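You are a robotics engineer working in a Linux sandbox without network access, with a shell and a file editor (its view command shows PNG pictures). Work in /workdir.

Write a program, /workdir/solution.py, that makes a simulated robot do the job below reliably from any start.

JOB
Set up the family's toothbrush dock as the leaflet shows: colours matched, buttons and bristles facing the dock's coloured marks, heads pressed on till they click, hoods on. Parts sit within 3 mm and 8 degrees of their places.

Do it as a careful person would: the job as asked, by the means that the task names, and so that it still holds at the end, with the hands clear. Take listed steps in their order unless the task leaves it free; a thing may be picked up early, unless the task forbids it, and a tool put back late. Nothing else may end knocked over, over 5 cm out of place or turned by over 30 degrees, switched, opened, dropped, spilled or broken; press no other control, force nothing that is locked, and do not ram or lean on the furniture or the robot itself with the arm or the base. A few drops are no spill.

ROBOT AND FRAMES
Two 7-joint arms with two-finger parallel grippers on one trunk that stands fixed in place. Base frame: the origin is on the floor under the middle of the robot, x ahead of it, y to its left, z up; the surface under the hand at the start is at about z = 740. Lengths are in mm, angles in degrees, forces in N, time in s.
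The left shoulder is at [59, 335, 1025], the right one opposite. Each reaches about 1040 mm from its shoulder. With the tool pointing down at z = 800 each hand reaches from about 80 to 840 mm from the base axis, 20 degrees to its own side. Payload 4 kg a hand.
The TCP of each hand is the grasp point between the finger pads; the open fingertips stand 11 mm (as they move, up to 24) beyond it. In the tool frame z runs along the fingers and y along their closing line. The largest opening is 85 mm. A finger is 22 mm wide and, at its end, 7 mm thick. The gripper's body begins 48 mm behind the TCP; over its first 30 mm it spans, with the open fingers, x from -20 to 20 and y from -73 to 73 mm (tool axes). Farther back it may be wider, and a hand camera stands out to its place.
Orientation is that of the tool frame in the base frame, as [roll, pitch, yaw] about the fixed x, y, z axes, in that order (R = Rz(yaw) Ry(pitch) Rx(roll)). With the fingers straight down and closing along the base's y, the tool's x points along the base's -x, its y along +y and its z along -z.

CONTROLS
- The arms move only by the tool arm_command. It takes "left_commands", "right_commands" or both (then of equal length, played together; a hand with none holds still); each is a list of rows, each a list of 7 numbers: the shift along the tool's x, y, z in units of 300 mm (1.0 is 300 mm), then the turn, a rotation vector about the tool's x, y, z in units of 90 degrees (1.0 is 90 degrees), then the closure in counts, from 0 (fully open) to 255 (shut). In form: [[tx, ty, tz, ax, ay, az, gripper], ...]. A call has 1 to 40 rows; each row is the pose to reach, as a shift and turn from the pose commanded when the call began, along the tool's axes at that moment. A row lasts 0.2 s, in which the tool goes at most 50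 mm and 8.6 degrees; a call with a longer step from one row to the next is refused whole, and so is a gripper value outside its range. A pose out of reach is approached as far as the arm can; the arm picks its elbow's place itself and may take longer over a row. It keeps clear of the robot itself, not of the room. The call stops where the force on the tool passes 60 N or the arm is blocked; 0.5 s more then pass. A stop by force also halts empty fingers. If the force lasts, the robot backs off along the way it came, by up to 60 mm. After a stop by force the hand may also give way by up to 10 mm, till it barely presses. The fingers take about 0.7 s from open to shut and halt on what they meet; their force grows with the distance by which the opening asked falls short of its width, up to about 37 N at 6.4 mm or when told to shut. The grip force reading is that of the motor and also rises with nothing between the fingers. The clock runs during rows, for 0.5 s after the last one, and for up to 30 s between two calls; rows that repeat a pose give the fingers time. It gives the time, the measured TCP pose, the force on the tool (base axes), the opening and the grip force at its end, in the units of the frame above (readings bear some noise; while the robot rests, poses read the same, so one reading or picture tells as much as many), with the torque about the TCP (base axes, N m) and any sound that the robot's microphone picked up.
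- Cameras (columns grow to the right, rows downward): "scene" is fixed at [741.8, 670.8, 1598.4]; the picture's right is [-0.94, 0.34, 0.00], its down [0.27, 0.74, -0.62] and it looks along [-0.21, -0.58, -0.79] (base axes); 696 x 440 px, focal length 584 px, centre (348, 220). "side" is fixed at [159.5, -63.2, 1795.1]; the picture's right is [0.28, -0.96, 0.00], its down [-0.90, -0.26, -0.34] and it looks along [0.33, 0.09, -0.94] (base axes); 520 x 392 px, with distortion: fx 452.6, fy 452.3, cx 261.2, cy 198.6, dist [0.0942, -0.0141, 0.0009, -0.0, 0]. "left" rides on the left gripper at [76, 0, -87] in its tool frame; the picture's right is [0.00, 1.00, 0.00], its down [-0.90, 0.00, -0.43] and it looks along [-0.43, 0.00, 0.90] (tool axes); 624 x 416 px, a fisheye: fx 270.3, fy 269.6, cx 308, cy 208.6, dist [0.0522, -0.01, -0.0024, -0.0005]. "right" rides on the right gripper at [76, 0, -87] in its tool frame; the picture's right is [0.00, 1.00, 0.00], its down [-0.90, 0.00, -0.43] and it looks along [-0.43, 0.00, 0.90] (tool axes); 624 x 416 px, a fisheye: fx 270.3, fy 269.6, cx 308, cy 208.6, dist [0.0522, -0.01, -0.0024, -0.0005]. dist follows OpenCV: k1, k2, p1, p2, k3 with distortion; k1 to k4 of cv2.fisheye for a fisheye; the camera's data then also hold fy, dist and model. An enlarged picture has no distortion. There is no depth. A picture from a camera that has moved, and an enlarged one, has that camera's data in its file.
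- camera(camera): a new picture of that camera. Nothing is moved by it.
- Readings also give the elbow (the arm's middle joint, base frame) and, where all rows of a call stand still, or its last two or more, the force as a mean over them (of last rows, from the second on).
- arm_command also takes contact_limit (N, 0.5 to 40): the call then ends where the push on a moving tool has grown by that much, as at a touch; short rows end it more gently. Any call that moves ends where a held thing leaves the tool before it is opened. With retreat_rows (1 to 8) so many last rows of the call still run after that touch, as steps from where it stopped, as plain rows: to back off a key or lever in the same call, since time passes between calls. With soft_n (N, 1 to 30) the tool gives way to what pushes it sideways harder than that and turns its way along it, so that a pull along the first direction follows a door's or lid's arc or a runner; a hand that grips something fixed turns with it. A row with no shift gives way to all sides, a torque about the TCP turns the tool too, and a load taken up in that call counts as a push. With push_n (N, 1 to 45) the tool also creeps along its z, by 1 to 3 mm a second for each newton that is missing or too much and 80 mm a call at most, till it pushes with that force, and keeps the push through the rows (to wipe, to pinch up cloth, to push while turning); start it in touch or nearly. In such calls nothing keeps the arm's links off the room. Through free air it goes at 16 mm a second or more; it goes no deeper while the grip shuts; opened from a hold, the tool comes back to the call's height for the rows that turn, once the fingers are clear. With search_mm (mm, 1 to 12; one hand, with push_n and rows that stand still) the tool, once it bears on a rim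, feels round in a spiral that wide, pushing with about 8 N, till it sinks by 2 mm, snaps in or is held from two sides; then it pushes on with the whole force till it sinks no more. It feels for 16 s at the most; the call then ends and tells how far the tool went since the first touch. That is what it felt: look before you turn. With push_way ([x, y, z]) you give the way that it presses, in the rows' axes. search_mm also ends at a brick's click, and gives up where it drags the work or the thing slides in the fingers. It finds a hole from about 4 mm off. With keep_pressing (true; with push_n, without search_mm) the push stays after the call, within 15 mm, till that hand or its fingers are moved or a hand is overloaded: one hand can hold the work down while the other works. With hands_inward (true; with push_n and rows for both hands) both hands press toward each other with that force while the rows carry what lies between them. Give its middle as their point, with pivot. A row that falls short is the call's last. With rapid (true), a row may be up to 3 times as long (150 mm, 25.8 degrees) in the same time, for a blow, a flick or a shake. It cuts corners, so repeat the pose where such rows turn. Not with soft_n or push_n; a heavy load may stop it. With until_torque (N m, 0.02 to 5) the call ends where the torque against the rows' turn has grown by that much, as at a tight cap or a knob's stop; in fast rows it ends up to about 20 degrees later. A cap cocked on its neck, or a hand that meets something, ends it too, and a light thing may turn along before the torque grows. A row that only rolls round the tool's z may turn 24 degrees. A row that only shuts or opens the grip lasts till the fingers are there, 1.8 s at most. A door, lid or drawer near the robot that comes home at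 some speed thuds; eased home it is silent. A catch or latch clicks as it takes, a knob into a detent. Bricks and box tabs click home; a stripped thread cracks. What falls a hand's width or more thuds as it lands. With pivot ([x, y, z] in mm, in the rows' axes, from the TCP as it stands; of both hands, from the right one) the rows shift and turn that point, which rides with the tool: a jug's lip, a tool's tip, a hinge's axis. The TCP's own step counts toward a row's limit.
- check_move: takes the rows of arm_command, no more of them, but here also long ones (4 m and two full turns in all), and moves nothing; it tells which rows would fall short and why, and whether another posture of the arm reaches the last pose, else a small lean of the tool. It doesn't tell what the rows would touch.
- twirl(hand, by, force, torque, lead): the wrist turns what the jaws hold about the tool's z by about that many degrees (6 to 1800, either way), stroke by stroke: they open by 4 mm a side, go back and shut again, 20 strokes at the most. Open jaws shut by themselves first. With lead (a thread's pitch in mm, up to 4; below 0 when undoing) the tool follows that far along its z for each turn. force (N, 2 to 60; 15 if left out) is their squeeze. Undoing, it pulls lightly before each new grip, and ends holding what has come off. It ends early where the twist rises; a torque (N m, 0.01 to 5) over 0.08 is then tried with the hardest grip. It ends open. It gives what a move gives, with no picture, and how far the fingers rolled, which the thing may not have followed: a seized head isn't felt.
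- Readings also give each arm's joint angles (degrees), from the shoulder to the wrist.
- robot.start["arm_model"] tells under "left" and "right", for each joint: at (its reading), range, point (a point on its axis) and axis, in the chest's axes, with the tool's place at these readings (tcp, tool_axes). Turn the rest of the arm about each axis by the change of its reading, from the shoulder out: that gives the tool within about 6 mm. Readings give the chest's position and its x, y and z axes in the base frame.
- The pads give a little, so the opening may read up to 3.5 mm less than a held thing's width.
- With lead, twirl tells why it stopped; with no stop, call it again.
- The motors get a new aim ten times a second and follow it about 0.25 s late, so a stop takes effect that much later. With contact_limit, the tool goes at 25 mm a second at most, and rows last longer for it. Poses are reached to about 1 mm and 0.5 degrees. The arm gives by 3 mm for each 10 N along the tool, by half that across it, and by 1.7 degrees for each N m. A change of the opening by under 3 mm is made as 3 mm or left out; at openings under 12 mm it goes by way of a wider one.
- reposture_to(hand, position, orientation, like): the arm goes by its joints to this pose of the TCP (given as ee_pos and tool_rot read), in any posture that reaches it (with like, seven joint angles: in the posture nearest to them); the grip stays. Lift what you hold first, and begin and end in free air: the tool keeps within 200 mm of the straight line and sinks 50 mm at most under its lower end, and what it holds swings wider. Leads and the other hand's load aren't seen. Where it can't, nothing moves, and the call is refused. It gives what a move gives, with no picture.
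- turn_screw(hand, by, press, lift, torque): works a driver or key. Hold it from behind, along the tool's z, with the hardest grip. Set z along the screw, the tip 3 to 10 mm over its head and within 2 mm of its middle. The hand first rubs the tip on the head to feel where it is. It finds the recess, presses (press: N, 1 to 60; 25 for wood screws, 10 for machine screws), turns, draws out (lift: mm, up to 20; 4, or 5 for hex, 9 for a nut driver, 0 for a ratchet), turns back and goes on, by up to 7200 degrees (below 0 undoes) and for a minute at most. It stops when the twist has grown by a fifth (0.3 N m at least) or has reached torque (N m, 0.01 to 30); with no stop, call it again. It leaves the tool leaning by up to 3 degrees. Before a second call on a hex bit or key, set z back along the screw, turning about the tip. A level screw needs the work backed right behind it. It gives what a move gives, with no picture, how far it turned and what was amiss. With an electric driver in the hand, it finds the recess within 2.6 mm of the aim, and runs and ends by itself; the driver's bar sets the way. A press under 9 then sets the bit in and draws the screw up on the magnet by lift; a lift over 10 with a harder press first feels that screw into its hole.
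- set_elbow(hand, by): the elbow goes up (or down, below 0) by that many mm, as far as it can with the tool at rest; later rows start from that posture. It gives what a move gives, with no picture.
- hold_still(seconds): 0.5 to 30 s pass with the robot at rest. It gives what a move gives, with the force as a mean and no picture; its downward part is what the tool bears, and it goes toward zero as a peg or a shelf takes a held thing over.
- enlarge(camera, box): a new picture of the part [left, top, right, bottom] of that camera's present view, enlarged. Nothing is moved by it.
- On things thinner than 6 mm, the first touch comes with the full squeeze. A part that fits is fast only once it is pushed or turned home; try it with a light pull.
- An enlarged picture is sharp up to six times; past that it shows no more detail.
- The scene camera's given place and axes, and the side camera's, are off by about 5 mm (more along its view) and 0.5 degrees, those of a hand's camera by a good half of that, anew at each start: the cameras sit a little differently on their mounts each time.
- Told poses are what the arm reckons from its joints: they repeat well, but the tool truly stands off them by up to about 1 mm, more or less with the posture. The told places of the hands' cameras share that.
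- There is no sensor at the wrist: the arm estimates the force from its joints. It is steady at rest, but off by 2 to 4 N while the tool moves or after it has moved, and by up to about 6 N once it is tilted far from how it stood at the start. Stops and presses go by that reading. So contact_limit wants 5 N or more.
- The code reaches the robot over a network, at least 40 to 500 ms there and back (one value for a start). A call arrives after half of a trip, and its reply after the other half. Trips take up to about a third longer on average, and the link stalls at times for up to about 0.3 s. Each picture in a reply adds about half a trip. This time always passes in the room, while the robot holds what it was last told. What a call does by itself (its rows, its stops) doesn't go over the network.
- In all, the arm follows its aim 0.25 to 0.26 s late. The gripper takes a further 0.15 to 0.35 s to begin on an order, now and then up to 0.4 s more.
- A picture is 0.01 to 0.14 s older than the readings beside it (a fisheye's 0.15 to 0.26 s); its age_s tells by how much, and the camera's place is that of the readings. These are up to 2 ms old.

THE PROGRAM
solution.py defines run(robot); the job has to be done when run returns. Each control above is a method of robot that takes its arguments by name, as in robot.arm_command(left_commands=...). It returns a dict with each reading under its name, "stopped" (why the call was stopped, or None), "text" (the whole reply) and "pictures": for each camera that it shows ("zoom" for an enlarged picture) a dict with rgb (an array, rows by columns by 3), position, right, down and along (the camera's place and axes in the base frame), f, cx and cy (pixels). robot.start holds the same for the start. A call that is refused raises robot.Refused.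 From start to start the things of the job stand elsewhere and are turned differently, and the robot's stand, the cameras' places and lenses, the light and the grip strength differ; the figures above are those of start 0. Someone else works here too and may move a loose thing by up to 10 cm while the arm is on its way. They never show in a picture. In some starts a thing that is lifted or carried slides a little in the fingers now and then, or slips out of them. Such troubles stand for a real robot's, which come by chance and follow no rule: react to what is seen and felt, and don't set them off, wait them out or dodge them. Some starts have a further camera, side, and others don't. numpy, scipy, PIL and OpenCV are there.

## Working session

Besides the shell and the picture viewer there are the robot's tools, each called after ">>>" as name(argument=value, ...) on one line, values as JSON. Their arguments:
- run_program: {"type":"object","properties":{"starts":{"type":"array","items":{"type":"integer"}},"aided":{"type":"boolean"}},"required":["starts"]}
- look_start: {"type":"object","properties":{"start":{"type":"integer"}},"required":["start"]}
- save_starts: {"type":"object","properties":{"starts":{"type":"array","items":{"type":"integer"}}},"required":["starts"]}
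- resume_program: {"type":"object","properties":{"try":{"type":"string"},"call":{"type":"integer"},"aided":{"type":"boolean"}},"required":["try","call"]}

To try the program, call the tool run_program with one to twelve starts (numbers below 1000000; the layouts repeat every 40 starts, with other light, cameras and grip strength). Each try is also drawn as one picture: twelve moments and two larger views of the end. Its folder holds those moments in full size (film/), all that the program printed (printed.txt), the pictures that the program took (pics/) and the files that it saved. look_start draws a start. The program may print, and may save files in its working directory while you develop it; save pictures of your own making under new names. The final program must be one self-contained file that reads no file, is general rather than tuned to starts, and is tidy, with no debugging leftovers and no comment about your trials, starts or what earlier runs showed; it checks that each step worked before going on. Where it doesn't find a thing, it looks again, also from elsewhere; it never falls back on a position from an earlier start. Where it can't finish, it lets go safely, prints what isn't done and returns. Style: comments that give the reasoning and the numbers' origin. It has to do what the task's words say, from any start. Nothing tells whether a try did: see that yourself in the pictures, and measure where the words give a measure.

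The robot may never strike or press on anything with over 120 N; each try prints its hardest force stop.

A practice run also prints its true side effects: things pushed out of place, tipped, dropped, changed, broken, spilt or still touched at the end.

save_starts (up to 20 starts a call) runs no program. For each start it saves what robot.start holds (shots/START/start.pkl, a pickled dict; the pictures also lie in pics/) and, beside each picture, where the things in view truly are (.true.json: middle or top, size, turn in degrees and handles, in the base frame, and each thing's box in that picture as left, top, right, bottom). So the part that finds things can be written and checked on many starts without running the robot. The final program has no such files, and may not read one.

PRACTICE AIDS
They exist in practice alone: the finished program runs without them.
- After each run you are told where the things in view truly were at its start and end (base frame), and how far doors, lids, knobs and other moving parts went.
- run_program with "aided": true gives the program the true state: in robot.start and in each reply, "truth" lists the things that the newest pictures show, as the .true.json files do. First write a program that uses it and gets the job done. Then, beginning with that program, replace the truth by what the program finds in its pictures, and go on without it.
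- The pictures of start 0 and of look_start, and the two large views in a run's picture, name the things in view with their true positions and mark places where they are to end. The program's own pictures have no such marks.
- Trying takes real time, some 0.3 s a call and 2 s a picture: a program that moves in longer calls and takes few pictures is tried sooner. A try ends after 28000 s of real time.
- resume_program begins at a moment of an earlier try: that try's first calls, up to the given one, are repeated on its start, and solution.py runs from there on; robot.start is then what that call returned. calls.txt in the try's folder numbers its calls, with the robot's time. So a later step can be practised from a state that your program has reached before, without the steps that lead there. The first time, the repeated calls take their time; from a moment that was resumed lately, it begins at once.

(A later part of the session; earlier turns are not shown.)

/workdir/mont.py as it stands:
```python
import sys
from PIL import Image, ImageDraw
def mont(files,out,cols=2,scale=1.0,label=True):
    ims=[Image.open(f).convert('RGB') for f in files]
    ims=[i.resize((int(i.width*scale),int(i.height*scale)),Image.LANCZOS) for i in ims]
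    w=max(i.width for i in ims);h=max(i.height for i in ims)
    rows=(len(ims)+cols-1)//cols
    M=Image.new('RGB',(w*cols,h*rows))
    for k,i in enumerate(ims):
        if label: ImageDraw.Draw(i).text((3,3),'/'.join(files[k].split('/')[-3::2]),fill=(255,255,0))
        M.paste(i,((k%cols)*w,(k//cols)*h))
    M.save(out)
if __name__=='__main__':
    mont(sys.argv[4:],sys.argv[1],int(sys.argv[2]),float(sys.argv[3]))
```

```bash
cd /workdir && sed -n 440,520p runs/025_start19/log.txt | cut -c1-190
```

```text
      #369 r take (710.8 -309.8 881.5 az-14 t20) e[ 0.3 -0.3 -0.6] w28.1 F[-0.1  1.  -0.4] J[ 28  48  44  81 -38  46   9]
    fit143 measure (734.6 -314.9 756.0 y-104.0 l0.0)>(734.3 -314.8 756.0 y-102.9 l0.0) s=0.87 e=52
FILL head -75.0 call 370 real 728
  TAKE head (734.3 -314.8 756.0 y-102.9 l0.0) right face [180.   -4.7  15.2] tilt 54 open 31.2 cost 4.2 goal (879.2 40.0 899.6 y-176.1 l0.0)
      #373 r take (727.5 -324.8 878.4 az77 t54) e[ 0.1 -0.7 -0.1] w30.8 F[0.1 0.8 0.3] J[-25  65  -9  54 -47  77 115]
    fit144 measure (733.6 -314.8 756.0 y-102.9 l0.0)>(733.5 -314.9 756.0 y-102.9 l0.1) s=0.84 e=57
      #375 r reach_for (726.3 -324.2 858.0 az77 t54) e[-0.3 -0.1 -0.4] w30.8 F[ 1.1 -0.3 -0.6] J[-25  66  -9  55 -47  75 117]
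      #376 r reach_for (726.3 -324.3 833.6 az77 t54) e[-0.3 -0.2  0.2] w30.8 F[0.5 0.4 1.1] J[-24  68  -8  55 -49  75 119]
    fit145 measure (733.5 -314.9 756.0 y-102.9 l0.0)>(733.5 -314.8 755.8 y-102.8 l0.1) s=0.83 e=113
      #378 r grip (726.3 -324.2 833.9 az77 t54) e w15.1 F[0.4 0.5 1. ] J[-24  68  -8  55 -49  75 119]
      #379 r take (726.4 -324.3 858.7 az77 t54) e[ 0.  -0.2  0. ] w15.1 F[1.  0.5 0.1] J[-24  66  -8  55 -48  76 117]
  PUT call 379
      #382 r carry_to_dock (777.2 57.6 1009.6 az4 t54) e[ 0.2 -0.1  0.1] w14.8 F[0.1 2.2 0.2] J[  48   47   20   67 -143  -26  116]
      #384 r view_seat (779.8 19.1 1009.2 az4 t54) e[ 0.   1.3 -0.3] w14.8 F[ 0.9  1.1 -0.5] J[  45   44   19   73 -141  -21  116]
    fit146 measure_load (790.8 15.0 931.2 y-176.1 l0.1)>(790.8 15.1 931.2 y-177.1 l0.3) s=0.50 e=9
    fit147 measure_load (790.8 15.0 931.2 y-176.1 l0.1)>(791.4 15.2 927.6 y-177.0 l0.5) s=0.48 e=7
    fit148 measure_load (790.8 15.0 931.2 y-176.1 l0.1)>(790.9 15.1 931.2 y-177.2 l0.4) s=0.54 e=12
    fit149 measure_load (790.8 15.0 931.2 y-176.1 l0.1)>(745.2 9.2 970.3 y7.7 l33.9) s=0.41 e=1
    fit150 measure_load (790.8 15.0 931.2 y-176.1 l0.1)>(754.8 14.0 941.4 y-174.2 l24.2) s=0.37 e=-3
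    fit151 measure_load (790.8 15.0 931.2 y-176.1 l0.1)>(764.6 15.5 942.1 y-177.2 l14.2) s=0.35 e=-7
    fit152 measure_load (790.8 15.0 931.2 y-176.1 l0.1)>(785.6 19.4 908.6 y-176.5 l9.8) s=0.32 e=-11
    fit153 measure_load (790.8 15.0 931.2 y-176.1 l0.1)>(790.8 15.0 929.5 y-176.9 l2.4) s=0.58 e=19
    fit154 measure_load (790.8 15.0 931.2 y-176.1 l0.1)>(792.9 15.6 922.7 y175.0 l1.5) s=0.35 e=-5
    fit155 measure_load (790.8 15.0 931.2 y-176.1 l0.1)>(801.4 15.3 900.4 y-178.2 l1.9) s=0.39 e=-1
    fit156 measure_load (790.8 15.0 931.2 y-176.1 l0.1)>(800.5 14.7 929.1 y-171.2 l7.1) s=0.45 e=4
    fit157 measure_load (790.8 15.0 931.2 y-176.1 l0.1)>(815.5 16.9 927.1 y-169.0 l18.1) s=0.47 e=5
    fit158 measure_load (790.8 15.0 931.2 y-176.1 l0.1)>(817.2 15.2 930.5 y-177.6 l21.2) s=0.70 e=22
    fit159 measure_load (790.8 15.0 931.2 y-176.1 l0.1)>(812.4 19.4 923.0 y-177.8 l13.4) s=0.39 e=-1
!! SETBACK the head has shifted too far in the fingers call 387
  SETDOWN (778.7 -100.0 740.2 y163.6 l1.5) call 387
      #389 r set_down (774.0 -92.2 857.1 az-15 t33) e[-0.5  0.   0.1] w14.8 F[ 0.4  1.4 -0.7] J[  28   54    3   65 -149  -40  118]
    fit160 measure_load (778.6 -99.5 770.2 y163.7 l1.3)>(776.8 -99.7 770.3 y163.1 l1.8) s=0.55 e=11
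    fit161 measure_load (778.6 -99.5 770.2 y163.7 l1.3)>(777.5 -99.9 769.1 y163.2 l1.4) s=0.59 e=14
    fit162 measure_load (778.6 -99.5 770.3 y163.7 l1.3)>(776.8 -99.7 770.4 y163.4 l1.8) s=0.62 e=17
    fit163 measure_load (778.6 -99.5 770.3 y163.7 l1.3)>(751.5 -89.7 759.6 y169.1 l23.6) s=0.32 e=-10
    fit164 measure_load (778.6 -99.5 770.3 y163.7 l1.3)>(756.2 -91.8 783.7 y162.4 l20.5) s=0.73 e=29
    fit165 measure_load (778.6 -99.5 770.3 y163.7 l1.3)>(760.6 -97.4 778.5 y162.7 l16.2) s=0.55 e=11
    fit166 measure_load (778.6 -99.5 770.3 y163.7 l1.3)>(767.7 -102.2 772.7 y163.1 l10.2) s=0.60 e=15
    fit167 measure_load (778.6 -99.5 770.3 y163.7 l1.3)>(775.5 -89.9 769.5 y163.2 l6.7) s=0.50 e=8
    fit168 measure_load (778.6 -99.5 770.3 y163.7 l1.3)>(771.5 -93.9 772.6 y163.4 l6.9) s=0.69 e=20
    fit169 measure_load (778.6 -99.5 770.3 y163.7 l1.3)>(777.5 -104.0 769.8 y163.9 l4.3) s=0.66 e=20
    fit170 measure_load (778.6 -99.5 770.3 y163.7 l1.3)>(777.0 -109.8 774.8 y164.8 l9.9) s=0.63 e=17
    fit171 measure_load (778.6 -99.5 770.3 y163.7 l1.3)>(818.7 -109.1 768.6 y162.8 l32.7) s=0.27 e=-19
    fit172 measure_load (778.6 -99.5 770.3 y163.7 l1.3)>(818.5 -109.1 768.3 y162.8 l32.5) s=0.28 e=-17
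    fit173 measure_load (778.6 -99.5 770.3 y163.7 l1.3)>(818.9 -110.2 769.2 y162.5 l33.2) s=0.27 e=-18
      #392 r set_down (772.1 -91.3 825.0 az-14 t53) e[ 0.8 -0.1  0.1] w14.8 F[-0.3  2.3 -0.6] J[  54   64   40   82 -133  -12   78]
      #393 r set_down (771.8 -91.4 818.2 az-14 t54) e[ 0.5 -0.2  5.3] w14.8 F[-0.4  3.   1.3] J[  55   65   41   83 -132  -11   77] STOP the force on the tool changed by as much
      #394 r grip (771.9 -91.2 818.2 az-14 t54) e w24.8 F[-0.3  3.2  0.6] J[  55   65   41   83 -132  -11   77]
      #395 r let_go (772.0 -91.0 843.2 az-14 t54) e[0.2 0.3 0. ] w24.8 F[-0.6  1.7  0.4] J[  53   61   38   83 -131  -14   79]
FILL head -15.0 call 395 real 774
  TAKE head (778.7 -100.0 740.2 y163.6 l1.5) right face [180.   -4.7  15.2] tilt 46 open 31.2 cost 2.4 goal (819.3 35.9 899.6 y-176.1 l0.0)
      #397 r take (771.2 -90.8 863.8 az-16 t46) e[ 0.1  0.2 -0.4] w30.8 F[-0.9  1.8 -0.9] J[  42   54   20   76 -136  -26   93]
    fit174 measure (778.7 -102.8 740.2 y163.6 l1.5)>(778.9 -102.9 740.1 y164.2 l1.5) s=0.73 e=37
      #399 r reach_for (770.5 -95.5 843.6 az-16 t46) e[-0.2  0.1 -0.6] w30.8 F[0.  2.2 0.6] J[  43   56   22   78 -136  -22   92]
      #400 r reach_for (771.0 -95.3 819.1 az-16 t46) e[ 0.3  0.3 -0.1] w30.8 F[0.1 1.2 0.5] J[  43   58   24   78 -135  -20   89]
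    fit175 measure (779.7 -100.9 740.1 y164.2 l0.0)>(779.7 -101.0 740.2 y165.4 l0.1) s=0.84 e=100
      #402 r grip (771.1 -95.5 819.6 az-16 t46) e w15.1 F[0.1 1.3 0.5] J[  43   58   24   78 -135  -20   89]
      #403 r take (771.0 -95.4 833.7 az-16 t46) e[0.1 0.2 0.3] w15.1 F[ 0.2  2.2 -0.3] J[  43   57   22   78 -135  -22   90]
  PUT call 403
      #405 r carry_to_dock (733.2 54.7 1010.6 az4 t46) e[ 0.2 -0.  -0.1] w15.1 F[-0.1  2.2  0.4] J[  40   43    1   67 -138  -38  118]
      #407 r view_seat (736.4 15.2 1010.9 az4 t46) e[0.6 0.4 0.2] w15.1 F[ 0.2  1.5 -0.1] J[  36   40    0   73 -137  -34  119]
    fit176 measure_load (746.0 11.3 931.5 y-176.1 l0.1)>(746.1 12.5 931.5 y-176.7 l0.9) s=0.68 e=22
    fit177 measure_load (746.0 11.3 931.5 y-176.1 l0.1)>(746.0 12.5 933.1 y-176.5 l0.9) s=0.72 e=25
    fit178 measure_stack (819.6 35.8 751.2 y-71.1 l0.0)>(819.7 35.5 749.8 y-72.3 l0.1) s=0.77 e=156
   seat (819.9 35.8 898.8 y-176.1 l0.0)
      #411 r put (810.0 39.7 1011.8 az5 t46) e[ 0.1 -0.1 -0.3] w15.1 F[0.4 2.  0.5] J[  32   52   -5   50 -142  -43  131]
      #412 r put (809.8 39.6 1004.1 az5 t46) e[-0.1 -0.2  0. ] w15.1 F[0.3 1.9 0.2] J[  32   52   -5   51 -141  -42  130]
      #413 r put (810.1 39.6 991.2 az5 t46) e[ 0.2 -0.2  2.1] w15.1 F[0.3 1.9 3.7] J[  32   52   -5   52 -141  -41  129]
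      #414 r put (810.1 39.6 991.2 az5 t45) e[0. 0. 0.] w14.8 F[1.1 2.2 1.5] J[  32   52   -5   51 -141  -41  129]
      #415 r press (810.5 40.4 990.5 az5 t46) e[0.4 0.8 5.3] w14.8 F[0.1 1.4 5.9] J[  32   52   -5   52 -140  -41  129]
      #416 r press (809.8 39.7 983.8 az5 t46) e[0.1 0.9 4.6] w14.8 F[0.2 3.4 4.5] J[  33   52   -2   53 -142  -39  129]
      #417 r press (810.3 39.9 983.3 az5 t46) e[ 0.3  1.2 10.1] w14.8 F[-0.4  1.5 10.3] J[  33   52   -2   53 -142  -38  128]
      #418 r press (810.5 40.0 982.7 az5 t47) e[ 0.7  1.6 15.5] w14.8 F[-0.5  2.4 13.6] J[  33   52   -2   54 -141  -38  127]
      #419 r press (811.2 40.0 981.8 az5 t47) e[ 1.8  2.  20.6] w14.8 F[-0.9  1.8 16.6] J[  33   52   -2   55 -140  -37  127]
      #420 r press (809.6 39.7 976.6 az5 t47) e[ 1.3  2.1 21.4] w14.8 F[ 0.   1.8 18.9] J[  33   52   -1   56 -140  -36  126] HEARD snap
      #421 r press (809.3 39.7 976.7 az5 t47) e[-0.3  0.   0.1] w14.8 F[0.3 2.3 0.7] J[  33   52   -2   56 -140  -36  126]
      #422 r grip (809.3 39.7 976.6 az5 t47) e w24.8 F[0.3 2.  0.2] J[  33   52   -2   56 -140  -36  126]
      #423 r let_go (809.7 40.1 1003.7 az5 t47) e[0.3 0.4 0.3] w24.8 F[0.1 1.9 0.1] J[  32   51   -4   53 -140  -40  128]
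CHECK head -15.0 call 423
      #425 r look_from (706.1 126.0 1007.0 az15 t45) e[-0.1 -0.2 -0.6] w84.8 F[-0.4  2.1 -0.1] J[  40   44   -5   64 -139  -37  126]
    fit179 see_on_seat (819.4 36.4 751.2 y-71.1 l0.0)>(819.8 35.7 751.0 y-72.5 l0.4) s=0.81 e=90
```

```bash
cd /workdir && sed -n 560,810p runs/025_start19/log.txt | grep -v "^      #" | cut -c1-190
```

```text
        truth head [759  35 935] y-175 t1
CHECK head 45.0 call 464
    fit188 see_on_seat (759.0 32.2 751.1 y-86.1 l0.0)>(759.1 32.8 751.8 y-86.8 l0.1) s=0.91 e=102
    fit189 see_on_seat (758.6 33.5 900.8 y-176.1 l0.0)>(758.6 33.4 901.4 y-174.7 l1.3) s=0.84 e=82
    fit190 see_on_seat (758.8 32.9 900.0 y-176.1 l0.0)>(758.9 33.0 900.6 y-174.7 l1.1) s=0.84 e=83
   off 0.5 (0.7 -1.7 1.8 y1.3 l0.0)
FILL head -75.0 call 467 real 922
      elbow left J[-78  36 -90  97  36  84 -16]
  TAKE head (755.9 -217.8 756.0 y76.0 l0.0) right face [270.    0.3  12. ] tilt 20 open 28 cost 3.7 goal (551.0 -9.0 740.0 y60.0 l0.0)
    fit191 measure (756.6 -217.8 756.0 y-104.0 l0.0)>(756.8 -218.2 755.9 y-106.2 l0.0) s=0.58 e=18
FILL head -75.0 call 473 real 935
   check failed right: : row 6, 7,  row 6: joint 7 at its end (1 is at the shoulder); short by 16.0 mm and 18.0 degrees; another posture of the arm reaches the last p
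  TAKE head (756.8 -218.2 755.9 y-106.2 l0.0) right face [90.   0.3 12. ] tilt 20 open 28 cost 3.8 goal (551.0 -9.0 740.0 y-150.0 l0.0)
    fit192 measure (756.8 -218.2 755.9 y-106.2 l0.0)>(756.7 -217.9 755.5 y-103.1 l0.1) s=0.82 e=43
    fit193 measure (756.7 -217.9 755.5 y-103.1 l0.0)>(756.6 -218.0 755.5 y-103.0 l0.1) s=0.80 e=96
  SETDOWN (551.0 -9.0 740.0 y-150.0 l0.0) call 482
        truth head [ 753 -216  818] y-103 t0
        truth head [549  -6 807] y-150 t0
    fit194 measure_load (550.6 -9.6 770.0 y-149.7 l0.0)>(550.8 -9.4 769.9 y-148.7 l0.1) s=0.71 e=38
    fit195 measure_load (550.6 -9.6 770.0 y-149.7 l0.0)>(550.7 -9.2 768.5 y-149.3 l0.3) s=0.74 e=42
        truth head [549  -5 777] y-151 t0
FILL head -75.0 call 490 real 965
      elbow right J[ -78   41  -95   97 -139  -88  159]
  TAKE head (551.0 -9.0 740.0 y-150.0 l0.0) left face [180.   -4.7  15.2] tilt 46 open 31.2 cost 3.8 goal (879.2 40.0 899.6 y-176.1 l0.0)
    fit196 measure (549.6 -8.3 740.0 y-150.0 l0.0)>(549.9 -8.4 740.2 y-151.0 l0.2) s=0.84 e=51
    fit197 measure (549.9 -8.4 740.2 y-151.0 l0.0)>(549.9 -8.5 740.2 y-151.0 l0.2) s=0.80 e=95
  PUT call 501
        truth head [549  -5 791] y-151 t0
        truth head [788  58 968] y-176 t1
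        truth head [806  19 968] y-176 t1
    fit198 measure_load (806.3 15.3 930.9 y-175.7 l0.3)>(805.9 15.6 930.9 y-176.5 l0.9) s=0.65 e=21
    fit199 measure_load (806.3 15.3 930.9 y-175.7 l0.3)>(805.8 15.6 932.2 y-176.5 l0.9) s=0.65 e=21
    fit200 measure_load (806.2 15.3 931.0 y-175.7 l0.3)>(805.8 15.6 931.0 y-176.7 l0.9) s=0.59 e=16
    fit201 measure_load (806.2 15.3 931.0 y-175.7 l0.3)>(773.4 10.4 926.2 y8.5 l31.9) s=0.38 e=-2
    fit202 measure_load (806.2 15.3 931.0 y-175.7 l0.3)>(777.7 12.5 915.8 y-175.0 l29.5) s=0.30 e=-14
    fit203 measure_load (806.2 15.3 931.0 y-175.7 l0.3)>(781.2 17.5 904.4 y-176.0 l24.0) s=0.27 e=-21
    fit204 measure_load (806.2 15.3 931.0 y-175.7 l0.3)>(804.9 13.8 901.9 y-174.7 l7.5) s=0.38 e=-3
    fit205 measure_load (806.2 15.3 931.0 y-175.7 l0.3)>(803.9 14.9 934.3 y-175.7 l3.0) s=0.58 e=16
    fit206 measure_load (806.2 15.3 931.0 y-175.7 l0.3)>(804.9 13.0 903.0 y-174.7 l7.3) s=0.34 e=-7
    fit207 measure_load (806.2 15.3 931.0 y-175.7 l0.3)>(817.9 9.6 893.2 y-176.6 l5.0) s=0.52 e=11
    fit208 measure_load (806.2 15.3 931.0 y-175.7 l0.3)>(828.2 23.4 904.9 y-179.9 l12.6) s=0.45 e=5
    fit209 measure_load (806.2 15.3 931.0 y-175.7 l0.3)>(829.7 14.0 933.5 y-177.2 l17.6) s=0.65 e=21
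    fit210 measure_load (806.2 15.3 931.0 y-175.7 l0.3)>(837.7 13.5 942.5 y-176.9 l25.4) s=0.57 e=16
    fit211 measure_load (806.2 15.3 931.0 y-175.7 l0.3)>(839.1 13.6 944.1 y-176.5 l26.9) s=0.56 e=16
!! SETBACK the head has shifted too far in the fingers call 509
  SETDOWN (620.0 -154.2 740.2 y178.6 l1.9) call 509
        truth head [ 608 -147  810] y180 t17
    fit212 measure_load (620.3 -153.9 770.1 y178.5 l2.1)>(620.1 -153.8 770.2 y178.4 l2.1) s=0.64 e=20
    fit213 measure_load (620.3 -153.9 770.1 y178.5 l2.1)>(620.3 -153.9 771.0 y178.3 l2.1) s=0.61 e=17
    fit214 measure_load (620.4 -153.9 770.2 y178.5 l2.2)>(620.3 -153.9 770.2 y178.9 l2.1) s=0.60 e=17
    fit215 measure_load (620.4 -153.9 770.2 y178.5 l2.2)>(579.4 -150.8 742.7 y3.1 l31.1) s=0.29 e=-14
    fit216 measure_load (620.4 -153.9 770.2 y178.5 l2.2)>(588.8 -150.8 754.5 y-179.7 l24.1) s=0.41 e=1
    fit217 measure_load (620.4 -153.9 770.2 y178.5 l2.2)>(597.3 -150.5 776.2 y177.6 l16.9) s=0.71 e=24
    fit218 measure_load (620.4 -153.9 770.2 y178.5 l2.2)>(601.1 -150.0 773.1 y178.3 l13.6) s=0.50 e=8
    fit219 measure_load (620.4 -153.9 770.2 y178.5 l2.2)>(603.7 -155.6 771.9 y178.9 l11.5) s=0.79 e=28
    fit220 measure_load (620.4 -153.9 770.2 y178.5 l2.2)>(609.8 -155.3 731.5 y179.1 l3.2) s=0.50 e=9
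    fit221 measure_load (620.4 -153.9 770.2 y178.5 l2.2)>(626.9 -153.0 763.4 y178.8 l6.5) s=0.40 e=1
    fit222 measure_load (620.4 -153.9 770.2 y178.5 l2.2)>(636.7 -152.5 770.3 y178.9 l13.4) s=0.34 e=-7
    fit223 measure_load (620.4 -153.9 770.2 y178.5 l2.2)>(659.4 -152.0 771.1 y177.5 l34.2) s=0.23 e=-23
    fit224 measure_load (620.4 -153.9 770.2 y178.5 l2.2)>(659.2 -152.0 771.0 y177.4 l34.0) s=0.23 e=-23
    fit225 measure_load (620.4 -153.9 770.2 y178.5 l2.2)>(677.6 -151.8 792.6 y178.9 l54.5) s=0.23 e=-22
        truth head [ 613 -146  777] y179 t1
FILL head -75.0 call 518 real 1011
  TAKE head (620.0 -154.2 740.2 y178.6 l1.9) left face [180.   -4.7  15.2] tilt 46 open 31.2 cost 3.9 goal (879.2 40.0 899.6 y-176.1 l0.0)
    fit226 measure (613.0 -151.4 740.2 y178.6 l1.9)>(613.1 -151.5 740.2 y178.6 l1.9) s=0.68 e=33
FILL head -75.0 call 521 real 1014
  TAKE head (613.1 -151.5 740.2 y178.6 l0.0) left face [180.   -4.7  15.2] tilt 46 open 31.2 cost 3.7 goal (879.2 40.0 899.6 y-176.1 l0.0)
    fit227 measure (613.1 -148.7 740.2 y178.6 l0.0)>(613.6 -149.2 740.2 y-180.0 l0.1) s=0.85 e=51
    fit228 measure (613.2 -148.8 740.2 y-180.0 l0.0)>(613.6 -149.1 739.7 y179.5 l0.1) s=0.82 e=98
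  PUT call 529
        truth head [ 614 -146  791] y-179 t1
    fit229 measure_load (804.9 14.8 931.8 y-175.9 l0.3)>(805.1 14.7 931.8 y-176.3 l0.4) s=0.65 e=22
    fit230 measure_load (804.9 14.8 931.8 y-175.9 l0.3)>(805.0 14.6 933.0 y-176.4 l0.5) s=0.64 e=21
    fit231 measure_load (804.9 14.8 931.7 y-175.9 l0.3)>(805.1 14.7 931.7 y-176.3 l0.4) s=0.56 e=14
    fit232 measure_load (804.9 14.8 931.7 y-175.9 l0.3)>(765.0 9.4 940.1 y8.6 l37.0) s=0.40 e=-0
    fit233 measure_load (804.9 14.8 931.7 y-175.9 l0.3)>(777.8 12.6 932.9 y-177.6 l25.4) s=0.35 e=-6
    fit234 measure_load (804.9 14.8 931.7 y-175.9 l0.3)>(789.9 13.2 944.3 y-177.1 l10.0) s=0.43 e=4
    fit235 measure_load (804.9 14.8 931.7 y-175.9 l0.3)>(799.4 14.8 909.0 y-175.2 l10.6) s=0.34 e=-8
    fit236 measure_load (804.9 14.8 931.7 y-175.9 l0.3)>(799.3 13.4 906.5 y-176.6 l11.2) s=0.35 e=-6
    fit237 measure_load (804.9 14.8 931.7 y-175.9 l0.3)>(799.5 13.2 906.1 y-176.1 l11.1) s=0.34 e=-7
    fit238 measure_load (804.9 14.8 931.7 y-175.9 l0.3)>(810.0 10.0 932.3 y-176.9 l5.7) s=0.52 e=10
    fit239 measure_load (804.9 14.8 931.7 y-175.9 l0.3)>(821.2 14.7 929.8 y-176.1 l10.8) s=0.65 e=20
    fit240 measure_load (804.9 14.8 931.7 y-175.9 l0.3)>(822.4 19.0 929.4 y-176.1 l12.3) s=0.65 e=21
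    fit241 measure_load (804.9 14.8 931.7 y-175.9 l0.3)>(834.8 14.3 939.7 y-175.5 l23.2) s=0.57 e=16
    fit242 measure_load (804.9 14.8 931.7 y-175.9 l0.3)>(844.3 15.3 937.8 y-176.0 l29.9) s=0.38 e=-1
!! SETBACK the head has shifted too far in the fingers call 537
  SETDOWN (620.0 -151.1 740.4 y179.8 l2.9) call 537
        truth head [ 611 -151  812] y-179 t12
    fit243 measure_load (620.4 -151.1 769.8 y180.0 l2.6)>(620.4 -151.0 769.9 y179.7 l2.6) s=0.61 e=18
    fit244 measure_load (620.4 -151.1 769.8 y180.0 l2.6)>(620.5 -151.0 771.9 y179.7 l2.6) s=0.61 e=18
    fit245 measure_load (620.4 -151.1 769.9 y180.0 l2.6)>(620.4 -151.0 769.9 y-179.9 l2.6) s=0.65 e=20
    fit246 measure_load (620.4 -151.1 769.9 y180.0 l2.6)>(587.8 -145.3 739.8 y-176.8 l27.3) s=0.24 e=-24
    fit247 measure_load (620.4 -151.1 769.9 y180.0 l2.6)>(595.4 -143.7 755.3 y-178.3 l20.7) s=0.32 e=-9
    fit248 measure_load (620.4 -151.1 769.9 y180.0 l2.6)>(592.5 -156.1 733.6 y-179.0 l22.2) s=0.37 e=-5
    fit249 measure_load (620.4 -151.1 769.9 y180.0 l2.6)>(603.9 -154.1 777.9 y178.6 l11.1) s=0.67 e=22
    fit250 measure_load (620.4 -151.1 769.9 y180.0 l2.6)>(613.3 -144.8 761.4 y179.9 l8.2) s=0.34 e=-5
    fit251 measure_load (620.4 -151.1 769.9 y180.0 l2.6)>(615.8 -146.9 789.5 y-178.7 l5.8) s=0.51 e=9
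    fit252 measure_load (620.4 -151.1 769.9 y180.0 l2.6)>(657.7 -150.0 772.3 y-173.5 l31.3) s=0.34 e=-7
    fit253 measure_load (620.4 -151.1 769.9 y180.0 l2.6)>(634.5 -143.2 738.9 y172.5 l14.6) s=0.28 e=-12
    fit254 measure_load (620.4 -151.1 769.9 y180.0 l2.6)>(653.9 -152.3 766.5 y177.9 l27.8) s=0.31 e=-11
    fit255 measure_load (620.4 -151.1 769.9 y180.0 l2.6)>(667.3 -150.6 781.6 y-175.4 l41.4) s=0.31 e=-13
    fit256 measure_load (620.4 -151.1 769.9 y180.0 l2.6)>(657.4 -149.9 773.3 y-173.4 l31.0) s=0.33 e=-9
        truth head [ 660 -168  748] y-81 t94
FILL head -75.0 call 545 real 1053
  TAKE head (620.0 -151.1 740.4 y179.8 l2.9) left face [180.   -4.7  15.2] tilt 46 open 31.2 cost 3.5 goal (879.2 40.0 899.6 y-176.1 l0.0)
    fit257 measure (629.8 -168.2 740.4 y-0.2 l2.9)>(630.5 -168.8 740.4 y4.1 l2.9) s=0.27 e=-7
!! SETBACK the head isn't where it was call 548
FIND head (620.0 -151.1 740.4 y179.8 l2.9) call 548 real 1056
      elbow left J[-57  14 -42  97  10  73  13]
  suspects [(0.9, [656.0, -170.0, 740.0]), (0.31, [735.0, -289.0, 756.0]), (0.3, [775.0, -230.0, 756.0]), (0.18, [771.0, -241.0, 756.0])] lost: ['head']
    fit258 identify (630.4 -173.3 740.0 y-96.0 l0.0)>(630.7 -173.8 739.9 y-97.7 l0.1) s=0.09 e=-179
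    fit259 identify (636.4 -172.9 740.0 y86.0 l0.0)>(634.7 -173.2 739.8 y89.4 l0.0) s=0.10 e=-183
    fit260 identify (624.0 -175.9 748.0 y10.0 l94.0)>(624.0 -175.2 748.0 y9.2 l94.4) s=0.84 e=290
    fit261 identify (695.9 -162.7 748.0 y-170.0 l94.0)>(695.9 -163.7 745.8 y-171.1 l91.4) s=0.39 e=-4
    fit262 identify (623.3 -175.4 747.0 y10.0 l84.3)>(623.9 -175.6 746.2 y9.8 l86.4) s=0.55 e=95
    fit263 identify (697.2 -163.9 747.0 y-172.0 l84.3)>(696.6 -163.6 744.8 y-171.4 l84.3) s=0.33 e=-45
    fit264 identify (623.8 -175.5 747.3 y9.5 l90.8)>(624.0 -175.2 747.8 y9.1 l93.9) s=0.67 e=182
    fit265 identify (695.9 -160.8 747.3 y-164.5 l90.8)>(696.0 -160.4 748.3 y-164.2 l91.3) s=0.24 e=-115
    fit266 identify (623.8 -175.0 747.3 y8.5 l90.8)>(624.0 -175.3 747.9 y9.2 l94.2) s=0.62 e=149
    fit267 identify (696.8 -165.0 747.3 y-175.5 l90.8)>(697.0 -164.3 745.7 y-174.1 l87.0) s=0.32 e=-58
  FOUND head lost=False (624.0 -175.2 748.0 y9.2 l94.4)
FILL head -75.0 call 568 real 1097
  TAKE head (624.0 -175.2 748.0 y9.2 l94.4) right face [ 0.   0.3 12. ] tilt 10 open 28 cost 2.6 goal (532.5 23.0 747.0 y-60.0 l90.0)
    fit268 measure (624.0 -175.2 748.0 y9.2 l94.4)>(624.5 -175.1 748.5 y9.3 l94.0) s=0.95 e=102
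    fit269 measure (624.9 -175.1 748.5 y9.3 l94.0)>(625.0 -175.0 749.1 y9.3 l94.2) s=0.89 e=167
  SETDOWN (532.5 23.0 747.0 y-60.0 l90.0) call 577
        truth head [ 660 -168  762] y-81 t94
        truth head [549  -8 778] y-150 t90
    fit270 measure_load (531.7 22.4 777.0 y-59.9 l89.9)>(531.7 22.6 776.7 y-59.9 l89.7) s=0.77 e=41
    fit271 measure_load (531.7 22.4 777.0 y-59.9 l89.9)>(531.5 22.8 776.0 y-59.8 l89.9) s=0.77 e=43
        truth head [550  -9 748] y-149 t94
FILL head -75.0 call 584 real 1126
   check failed right: : row 8, 9,  row 8: joint 7 at its end (1 is at the shoulder); short by 3.0 mm and 2.0 degrees; another posture of the arm reaches the last pos
   check failed right: : row 8, 9,  row 8: joint 7 at its end (1 is at the shoulder); short by 3.0 mm and 2.0 degrees; another posture of the arm reaches the last pos
   check failed right: : row 8, 9,  row 8: joint 7 at its end (1 is at the shoulder); short by 3.0 mm and 2.0 degrees; another posture of the arm reaches the last pos
   check failed right: : row 8, 9,  row 8: joint 7 at its end (1 is at the shoulder); short by 3.0 mm and 2.0 degrees; another posture of the arm reaches the last pos
   check failed right: : row 8, 9,  row 8: joint 7 at its end (1 is at the shoulder); short by 3.0 mm and 2.0 degrees; another posture of the arm reaches the last pos
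   check failed right: : row 8, 9,  row 8: joint 7 at its end (1 is at the shoulder); short by 3.0 mm and 2.0 degrees; another posture of the arm reaches the last pos
   check failed right: : row 8, 9,  row 8: joint 7 at its end (1 is at the shoulder); short by 3.0 mm and 2.0 degrees; another posture of the arm reaches the last pos
   check failed right: : row 8, 9,  row 8: joint 7 at its end (1 is at the shoulder); short by 3.0 mm and 2.0 degrees; another posture of the arm reaches the last pos
   check failed right: : row 8, 9,  row 8: joint 7 at its end (1 is at the shoulder); short by 3.0 mm and 2.0 degrees; another posture of the arm reaches the last pos
   check failed right: : row 8, 9,  row 8: joint 7 at its end (1 is at the shoulder); short by 3.0 mm and 2.0 degrees; another posture of the arm reaches the last pos
   check failed right: : row 8, 9,  row 8: joint 7 at its end (1 is at the shoulder); short by 3.0 mm and 2.0 degrees; another posture of the arm reaches the last pos
   check failed right: : row 8, 9,  row 8: joint 7 at its end (1 is at the shoulder); short by 3.0 mm and 2.0 degrees; another posture of the arm reaches the last pos
   check failed right: : row 9, 10, row 9: joint 7 at its end (1 is at the shoulder); short by 11.0 mm and 13.0 degrees; another posture of the arm reaches the last p
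  TAKE head (532.5 23.0 747.0 y-60.0 l90.0) right face [ 0.   0.3 12. ] tilt 20 open 28 cost 2.4 goal (532.5 23.0 747.0 y-60.0 l90.0)
    fit272 measure (531.8 22.3 747.0 y-60.0 l90.0)>(531.5 21.9 748.5 y-59.3 l92.3) s=0.93 e=102
    fit273 measure (531.9 21.1 748.5 y-59.3 l92.3)>(531.6 21.8 749.0 y-59.4 l94.4) s=0.94 e=182
  SETDOWN (532.5 23.0 747.0 y-60.0 l90.0) call 605
    fit274 measure_load (532.3 23.0 776.8 y-59.9 l90.0)>(532.2 23.2 776.6 y-59.9 l89.9) s=0.87 e=49
    fit275 measure_load (532.3 23.0 776.8 y-59.9 l90.0)>(532.2 23.3 775.7 y-59.8 l89.8) s=0.87 e=50
FILL head -75.0 call 612 real 1154
   check failed right: : row 9, 10, row 9: joint 7 at its end (1 is at the shoulder); short by 25.0 mm and 14.0 degrees; another posture of the arm reaches the last p
   check failed right: : row 9, 10, row 9: joint 7 at its end (1 is at the shoulder); short by 25.0 mm and 14.0 degrees; another posture of the arm reaches the last p
   check failed right: : row 9, 10, row 9: joint 7 at its end (1 is at the shoulder); short by 25.0 mm and 14.0 degrees; another posture of the arm reaches the last p
   check failed right: : row 9, 10, row 9: joint 7 at its end (1 is at the shoulder); short by 25.0 mm and 14.0 degrees; another posture of the arm reaches the last p
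   check failed right: : row 9, 10, row 9: joint 7 at its end (1 is at the shoulder); short by 25.0 mm and 14.0 degrees; another posture of the arm reaches the last p
   check failed right: : row 9, 10, row 9: joint 7 at its end (1 is at the shoulder); short by 25.0 mm and 14.0 degrees; another posture of the arm reaches the last p
   check failed right: : row 9, 10, row 9: joint 7 at its end (1 is at the shoulder); short by 25.0 mm and 14.0 degrees; another posture of the arm reaches the last p
   check failed right: : row 9, 10, row 9: joint 7 at its end (1 is at the shoulder); short by 25.0 mm and 14.0 degrees; another posture of the arm reaches the last p
   check failed right: : row 9, 10, row 9: joint 7 at its end (1 is at the shoulder); short by 25.0 mm and 14.0 degrees; another posture of the arm reaches the last p
   check failed right: : row 9, 10, row 9: joint 7 at its end (1 is at the shoulder); short by 25.0 mm and 14.0 degrees; another posture of the arm reaches the last p
   check failed right: : row 9, 10, row 9: joint 7 at its end (1 is at the shoulder); short by 25.0 mm and 14.0 degrees; another posture of the arm reaches the last p
   check failed right: : row 9, 10, row 9: joint 7 at its end (1 is at the shoulder); short by 25.0 mm and 14.0 degrees; another posture of the arm reaches the last p
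   check failed right: : row 9, 10, row 9: joint 7 at its end (1 is at the shoulder); short by 11.0 mm and 9.0 degrees; another posture of the arm reaches the last po
  TAKE head (532.5 23.0 747.0 y-60.0 l90.0) right face [ 0.   0.3 12. ] tilt 20 open 28 cost 2.4 goal (532.5 23.0 747.0 y-60.0 l90.0)
    fit276 measure (532.5 22.3 747.0 y-60.0 l90.0)>(532.3 21.7 748.2 y-59.2 l92.3) s=0.93 e=101
    fit277 measure (532.7 21.7 748.2 y-59.2 l92.3)>(532.2 21.9 748.3 y-59.1 l93.7) s=0.93 e=173
  SETDOWN (532.5 23.0 747.0 y-60.0 l90.0) call 633
    fit278 measure_load (532.9 23.0 777.3 y-60.0 l90.2)>(533.3 23.1 776.9 y-60.3 l89.9) s=0.81 e=43
    fit279 measure_load (532.9 23.0 777.3 y-60.0 l90.2)>(533.2 23.3 776.0 y-60.3 l90.3) s=0.82 e=45
```

```bash
cd /workdir && R=runs/025_start19; python3 mont.py /tmp/m.png 4 1 $R/f146_0.jpg $R/f148_0.jpg $R/f153_0.jpg $R/f158_0.jpg $R/f198_0.jpg $R/f209_0.jpg $R/f212_0.jpg $R/f219_0.jpg; cat dev/src/20_vision.py
```

```text
# ---------------------------------------------------------------------------------------------
# Pictures, and fitting a shape's outline to their edges
# ---------------------------------------------------------------------------------------------

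# A paint's tint is (log red/green, log blue/green) less the table's, which takes out both the
# exposure and the camera's colour cast.
TINTS = {"white": (0.19, -0.22), "wood": (0.37, -0.52), "purple": (0.33, 0.18), "teal": (-0.6, -0.2),
         "pink": (0.6, -0.04), "yellow": (0.35, -0.95), "red": (1.15, -0.15)}


def tint_of(rgb):
    light = np.log(np.asarray(rgb, np.float32) + 4)
    return np.stack([light[..., 0] - light[..., 1], light[..., 2] - light[..., 1]], axis=-1)


def sample(image, pixels):
    """The image at any array of (column, row) places; 0 outside it."""
    flat = np.float32(pixels).reshape(-1, 2)
    padded = np.vstack([flat, np.zeros((-len(flat) % 1024, 2), np.float32)]).reshape(-1, 1024, 2)
    values = cv2.remap(image, padded, None, cv2.INTER_LINEAR).reshape((-1,) + image.shape[2:])
    return values[:len(flat)].reshape(np.shape(pixels)[:-1] + image.shape[2:])


def told_pose(picture):
    axes = np.array([picture["right"], picture["down"], picture["along"]]).T
    return pose(picture["position"], Rotation.from_matrix(axes).as_matrix())


class Eye:
    """What is learnt about one hand camera in the course of the job."""

    def __init__(self):
        self.mount = np.eye(4)  # the true camera in the frame of the told one
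        self.table_tint = np.zeros(2)


class View:
    """One picture. `blockers` are (shape, pose) pairs that may hide things: the fingers, say."""

    def __init__(self, picture, eye, blockers=()):
        self.rgb, self.eye, self.blockers = np.asarray(picture["rgb"]), eye, list(blockers)
        self.told = told_pose(picture)
        self.focal = np.array([picture["f"], picture.get("fy", picture["f"])])
        self.centre = np.array([picture["cx"], picture["cy"]]) - 0.5
        self.bend = picture["dist"] if picture.get("model") == "fisheye" else None
        self.memo = {}

    @property
    def pose(self):
        return self.told @ self.eye.mount

    @property
    def tool(self):
        return self.told @ inverse(CAMERA)

    def screened(self, blockers):
        """The same picture with more things that hide parts of it."""
        view = copy.copy(self)
        view.blockers = self.blockers + blockers
        view.memo = {key: value for key, value in self.memo.items() if key != "open"}
        return view

    def pixels(self, points, camera=None):
        seen = apply(inverse(self.pose if camera is None else camera), points)
        if self.bend is None:
            return seen[..., :2] / np.maximum(seen[..., 2:], 1.0) * self.focal + self.centre
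        off = np.maximum(np.linalg.norm(seen[..., :2], axis=-1, keepdims=True), 1e-9)
        angle = np.minimum(np.arctan2(off, seen[..., 2:]), 1.6)
        bent = angle * np.polyval([*self.bend[::-1], 1.0], angle ** 2)
        return seen[..., :2] / off * bent * self.focal + self.centre

    def covers(self, pixels, border=3):
        return ((pixels > border) & (pixels < np.array(self.rgb.shape[1::-1]) - 1 - border)).all(-1)

    def scale(self, point):
        """Pixels to the millimetre at that point."""
        return self.focal[0] / np.linalg.norm(point - self.pose[:3, 3])

    def hidden(self, points, blockers=()):
        result = np.zeros(len(points), bool)
        for shape, T in [*self.blockers, *blockers]:
            back = inverse(T)
            eye, local = apply(back, self.pose[:3, 3]), apply(back, points)
            for piece in solids(shape):
                result |= piece.entry(eye, local, 0.5) < 1
        return result

    def paint_at(self, paint, points, blockers):
        """How much of that paint shows at the points; None if over half of them are out of sight."""
        pixels = self.pixels(points)
        seen = (sample(self.open_pixels(), pixels) > 0.99) & ~self.hidden(points, blockers)
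        return sample(self.likeness(paint), pixels[seen]).mean() if seen.mean() > 0.5 else None

    def smooth(self, blur):
        return cv2.GaussianBlur(np.float32(self.rgb), (0, 0), blur)

    def slopes(self, blur):
        """Gradients across and down of each channel, in units of the picture's own grain."""
        key = "slopes", round(blur * 2)
        if key not in self.memo:
            image = np.sqrt(self.smooth(key[1] / 2) + 20)  # evens out light and shade
            both = [cv2.Sobel(image, cv2.CV_32F, *way) / 8 for way in ((1, 0), (0, 1))]
            grain = np.median(np.linalg.norm(np.dstack(both)[::4, ::4], axis=2)) + 0.02 / blur
            self.memo[key] = [g / grain for g in both]
        return self.memo[key]

    def likeness(self, paint):
        """How much each pixel looks like that paint, or like the "table", from 0 to 1."""
        if paint not in self.memo:
            image = self.smooth(np.clip(self.focal[0] / 700, 0.6, 2.5))
            tint = tint_of(image) - np.float32(self.eye.table_tint)
            if paint == "table":
                like = np.exp(-0.5 * (tint ** 2).sum(-1) / 0.1 ** 2)
            else:
                # Blur mixes a small thing with the table, so any tint on the way to the paint counts.
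                full = np.linalg.norm(TINTS[paint])
                along = np.maximum(tint @ np.float32(unit(np.array(TINTS[paint]))), 0)
                aside = ((tint ** 2).sum(-1) - along ** 2) / (0.035 + 0.18 * along) ** 2
                like = np.interp(along / full, (0.15, 0.6, 1.5, 2.1), (0, 1, 1, 0)) * np.exp(-0.5 * aside)
            self.memo[paint] = np.float32(like * np.clip(image.max(-1) / 15 - 1, 0, 1))  # black has no tint
        return self.memo[paint]

    def shade(self):
        """Log brightness in green against the surroundings."""
        if "shade" not in self.memo:
            green = np.ascontiguousarray(self.rgb[..., 1])
            self.memo["shade"] = np.log((green + np.float32(4)) / (cv2.medianBlur(green, 61) + np.float32(4)))
        return self.memo["shade"]

    def open_pixels(self):
        """1 where the picture shows the room, 0 on the fingers and at a fisheye's dim rim."""
        if "open" not in self.memo:
            mask = np.zeros(self.rgb.shape[:2], np.uint8)
            radius = 1.1 * self.focal[0] if self.bend is not None else 2000
            cv2.circle(mask, np.int32(self.centre), int(radius), 1, -1)
            for shape, T in self.blockers:
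                for piece in solids(shape):
                    corners = np.int32(np.clip(self.pixels(apply(T, piece.skin)), -3000, 3000))
                    cv2.fillConvexPoly(mask, cv2.convexHull(corners), 0)
            self.memo["open"] = np.float32(cv2.erode(mask, np.ones((9, 9), np.uint8)))
        return self.memo["open"]


class Outline:
    """The points of a shape's outline that a view shows, with their outward normals there."""

    def __init__(self, shape, T, view, blockers=(), count=260):
        seen_from = inverse(view.pose) @ T
        eye = inverse(seen_from)[:3, 3]
        loops = []
        for piece in shape:
            corners = apply(seen_from, piece.corners)
            shows = piece.facing is None or piece.facing @ unit(eye - piece.corners.mean(0)) > 0.12
            if shows and corners[:, 2].min() > 5:
                flat = np.float32(corners[:, :2] / corners[:, 2:])
                order = cv2.convexHull(flat, returnPoints=False)[:, 0]
                order = np.append(order, order[0])
                run = np.append(0, np.cumsum(np.linalg.norm(np.diff(flat[order], axis=0), axis=1)))
                loops.append((piece, piece.corners[order], run))
        length = min(sum(run[-1] for *_, run in loops), 2000 / view.focal[0])  # what a picture holds
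        spacing = max(length / count, 1.5 / view.focal[0])
        points, ways, paints = [np.zeros((0, 3))], [np.zeros((0, 3))], []
        for piece, corners, run in loops:
            at = np.arange(spacing / 2, run[-1], spacing)
            side = np.searchsorted(run, at) - 1
            way = corners[side + 1] - corners[side]
            on = corners[side] + way * ((at - run[side]) / np.diff(run)[side])[:, None]
            # A point shows no edge if another piece hides it, or if one of its own paint lies next
            # behind it. Marks lie on the first piece.
            keep, nearest = np.ones(len(on), bool), np.full(len(on), np.inf)
            for other in solids(shape)[piece.facing is not None:]:
                if other is not piece:
                    share = other.entry(eye, on, -0.05)
                    keep = np.where(share < nearest, (share > 0.999) & (other.paint != piece.paint), keep)
                    nearest = np.minimum(share, nearest)
            points.append(on[keep])
            ways.append(unit(way[keep]))
            paints += [piece.paint] * keep.sum()
        points, ways = np.vstack(points), np.vstack(ways)
        pixels = view.pixels(apply(T, points))
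        along = unit(view.pixels(apply(T, points + 0.1 * ways)) - pixels)
        keep = view.covers(pixels) & ~view.hidden(apply(T, points), blockers)
        self.points, self.pixels = points[keep], pixels[keep]
        self.normals = np.stack([along[keep, 1], -along[keep, 0]], axis=1)
        self.paints = np.array(paints, object)[keep]
        self.scale = view.scale(apply(T, self.points.mean(0)) if keep.any() else T[:3, 3])
        self.pitch = spacing * view.focal[0] / self.scale  # mm from one point to the next

    def edges(self, view, reach):
        """For each point: how far out (pixels) the best edge within `reach` lies, and its merit."""
        steps = np.linspace(-reach, reach, 25)
        places = self.pixels[:, None] + steps[:, None] * self.normals[:, None]
        dx, dy = (sample(g, places) for g in view.slopes(np.clip(reach / 6, 1, 4)))
        nx, ny = self.normals[:, 0, None, None], self.normals[:, 1, None, None]
        across, along = (np.linalg.norm(g, axis=2) for g in (dx * nx + dy * ny, dy * nx - dx * ny))
        before, here, after = across[:, :-2], across[:, 1:-1], across[:, 2:]
        strength = np.maximum(here - 1.5 * along[:, 1:-1] - 1, 0) * (here > before) * (here >= after)
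        merit = strength / (strength + 3)
        best = np.argmax(np.sqrt(strength) * merit * np.exp(-(steps[1:-1] / reach) ** 2), axis=1)
        a, b, c, merit = (v[np.arange(len(best)), best] for v in (before, here, after, merit))
        between_steps = np.clip(0.5 * (c - a) / np.maximum(2 * b - a - c, 1e-6), -0.5, 0.5)
        return steps[best + 1] + between_steps * (steps[1] - steps[0]), merit

    def scores(self, view, shifts, coarse):
        """The merit of this outline for each row of pixel shifts, from edges and from paint."""
        places = self.pixels + shifts
        blur = np.clip(0.7 * coarse * self.scale, 1, 6)
        dx, dy = (sample(g, places) for g in view.slopes(blur))
        nx, ny = self.normals[:, :1], self.normals[:, 1:]
        across, along = (np.linalg.norm(g, axis=2) for g in (dx * nx + dy * ny, dy * nx - dx * ny))
        strength = np.maximum(across - 1.5 * along - 1, 0)
        total = strength / (strength + 8)
        for paint in set(self.paints) & set(TINTS):
            mine = self.paints == paint
            step = self.normals[mine] * 1.5 * blur
            inner, outer = (sample(view.likeness(paint), places[:, mine] + s) for s in (-step, step))
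            total[:, mine] += 0.5 * (inner - outer)
        return total.sum(axis=1)


def nudge(change):
    return pose(change[:3], spin(change[3:]))


def search(shape, guesses, views, reach, blockers=(), plane=np.eye(3)[:2]):
    """The best of the guessed poses, each shifted by up to `reach` along the rows of `plane`."""
    step = max(reach / 20, 0.4)
    grid = np.array(list(itertools.product(np.arange(-reach, reach + step / 2, step), repeat=len(plane))))
    best_score, best = -np.inf, None
    for T in guesses:
        score = -1e-6 * np.abs(grid).sum(axis=1)  # where nothing shows, the guess stands
        for view in views:
            line = Outline(shape, T, view, blockers, count=120)
            if len(line.points):
                points = apply(T, line.points)
                rates = np.array([view.pixels(points + way) - line.pixels for way in plane])
                merits = line.scores(view, np.einsum("ga,anp->gnp", grid, rates), step)
                score += line.pitch * (merits - 0.15 * len(points))  # 0.15 a point comes by chance
        if score.max() > best_score:
            best_score, best = score.max(), shifted(T, grid[score.argmax()] @ plane)
    return best


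class Fit(collections.namedtuple("Fit", "pose support length")):
    """`support` is the share of the outline's visible `length` that lies on edges."""

    @property
    def evidence(self):
        """For comparing poses that show more or less of a thing. A wrong pose has a support near 0.4."""
        return self.length * (self.support - 0.4)


def likeliest(fits):
    return max(fits, key=lambda result: result.evidence)


def fit(shape, guess, views, spread, blockers=(), start=None, frame=None, reach=2.0):
    """Draws the shape's outline onto the edges that the views show.

    The pose is expected within `spread` (three shifts, three turns) of `guess`, along and about the
    axes of `frame`. The fit begins at `start`, with edges up to `reach` away.
    """
    frame = guess if frame is None else frame
    local, spread, change = inverse(frame) @ guess, np.array(spread, float), np.zeros(6)
    if start is not None:
        first = inverse(frame) @ start @ inverse(local)
        change[:] = [*first[:3, 3], *spin_vector(first[:3, :3])]

    def placed(values):
        return frame @ nudge(values) @ local

    for band in reach, 0.7 * reach, 0.5 * reach, 0.8, 0.6, 0.5:
        rates, misses, weights, limits, length = [], [], [], [], 0.0
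        for view in views:
            line = Outline(shape, placed(change), view, blockers)
            if len(line.points) < 12:
                continue
            window = max(band * line.scale, 2.5)
            miss, merit = line.edges(view, window)
            moves = [view.pixels(apply(placed(change + 0.01 * way), line.points)) - line.pixels
                     for way in np.eye(6)]
            rates.append(np.einsum("knp,np->nk", np.array(moves), line.normals) / 0.01)
            misses.append(miss)
            # Neighbouring points err alike, so a view counts as 25 readings good to 0.1 mm.
            weights.append(merit * 25 / len(miss) / max(0.1 * line.scale, 0.4) ** 2)
            limits.append(np.stack([np.full(len(miss), window), merit], axis=1))
            length += line.pitch * len(miss)
        if not rates:
            return Fit(placed(change), 0.0, 0.0)
        rates, misses, weights = np.vstack(rates), np.hstack(misses), np.hstack(weights)
        window, merit = np.vstack(limits).T
        step = np.zeros(6)
        for tight in 1.5, 1.0, 0.7, 0.6:
            trust = weights * np.maximum(1 - ((misses - rates @ step) / (tight * window)) ** 2, 0) ** 2
            step = np.linalg.solve(rates.T @ (rates * trust[:, None]) + np.diag(spread ** -2),
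                                   rates.T @ (trust * misses) - change / spread ** 2)
        change += step
    return Fit(placed(change), np.mean((np.abs(misses - rates @ step) < 0.6 * window) & (merit > 0.4)), length)


def solve_mount(guess, doubt, views):
    """The dock's pose and a camera's mount from views of the dock with the hand turned several ways.
    The dock is expected within `doubt` of `guess`, or of that turned round. None if too few views show it."""
    choices = []
    for T in turned(guess, (0, 180)):
        fits = [fit(DOCK, search(DOCK, turned(T, (-2, 0, 2)), [view], 16), [view], (9, 9, 9, 2, 2, 3), reach=5)
                for view in views]
        choices.append((T, [(view, result.pose) for view, result in zip(views, fits) if result.support > 0.75]))
    guess, sightings = max(choices, key=lambda choice: len(choice[1]))
    if len(sightings) < (1 if doubt < 2 else 2):
        return None
    corners = grid_of((-160, -50, 50, 160), (-35, 35), [34])
    spread = (doubt, doubt, 0.5, 0.1, 0.1, doubt / 3, 3, 3, 5, 0.35, 0.35, 0.35)  # a mount is worst along the view

    def misses(change):
        points = apply(guess @ nudge(change[:6]), corners)
        off = [(view.pixels(points, view.told @ nudge(change[6:])) - view.pixels(apply(T, corners)))
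               / view.scale(T[:3, 3]) for view, T in sightings]
        return np.append(np.ravel(off) / 0.15, change / spread)  # a corner is seen to about 0.15 mm

    change = optimize.least_squares(misses, np.zeros(12)).x
    return guess @ nudge(change[:6]), nudge(change[6:])


def panel_yaw(colour, T, view, blockers):
    """The yaw of the handle at T from its white panel, or None if the view doesn't show it."""
    turns = np.arange(0, 360, 3.0)
    outward = np.array([spin([0, 0, a]) @ FRONT for a in turns])

    def painted(heights):
        points = apply(T, 13.7 * outward[:, None] + np.outer(heights, UP)).reshape(-1, 3)
        like = sample(view.likeness(colour), view.pixels(points))
        return np.where(view.hidden(points, blockers), 0.5, like).reshape(len(turns), -1).mean(axis=1)

    # A highlight runs the whole length of the body, while the panel has paint above and below it.
    bare = painted([55, 60, 65, 115, 119]) - painted([73, 79, 84, 90, 94, 107])
    towards = unit((apply(inverse(T), view.pose[:3, 3]) * (1, 1, 0)))
    score = ndimage.uniform_filter1d(bare * (outward @ towards > 0.2), 13, mode="wrap")  # 39 degrees wide
    return turns[score.argmax()] if score.max() > 0.35 else None


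def looks_hollow(view, middle):
    """Whether the hood round this upright pose has its open end up."""
    inside, rim = (sample(view.smooth(1), view.pixels(apply(middle, grid_of(range(-5, 6, 2), ys, [14])))).sum(-1)
                   for ys in (range(-6, 7, 2), (-9, 9)))
    # Its inside is a fifth as bright as its rim; a shadow on a flat top leaves two thirds.
    return np.percentile(inside, 25) < 0.45 * np.median(rim)


def carve(views, paint, place, reach):
    """The largest lump of points near a place that have that paint in every view that shows them."""
    line = np.arange(-reach, reach, 2.0)
    points = np.stack(np.meshgrid(place[0] + line, place[1] + line, np.arange(TABLE_Z + 1, place[2] + 45, 2)), -1)
    shown, painted = (np.array([sample(image_of(view), view.pixels(points)) > least for view in views])
                      for image_of, least in ((View.open_pixels, 0.99), (lambda view: view.likeness(paint), 0.35)))
    labels, count = ndimage.label((shown.sum(axis=0) > 1) & (painted | ~shown).all(axis=0))
    return points[labels == (np.bincount(labels[labels > 0]).argmax() if count else -1)]
```

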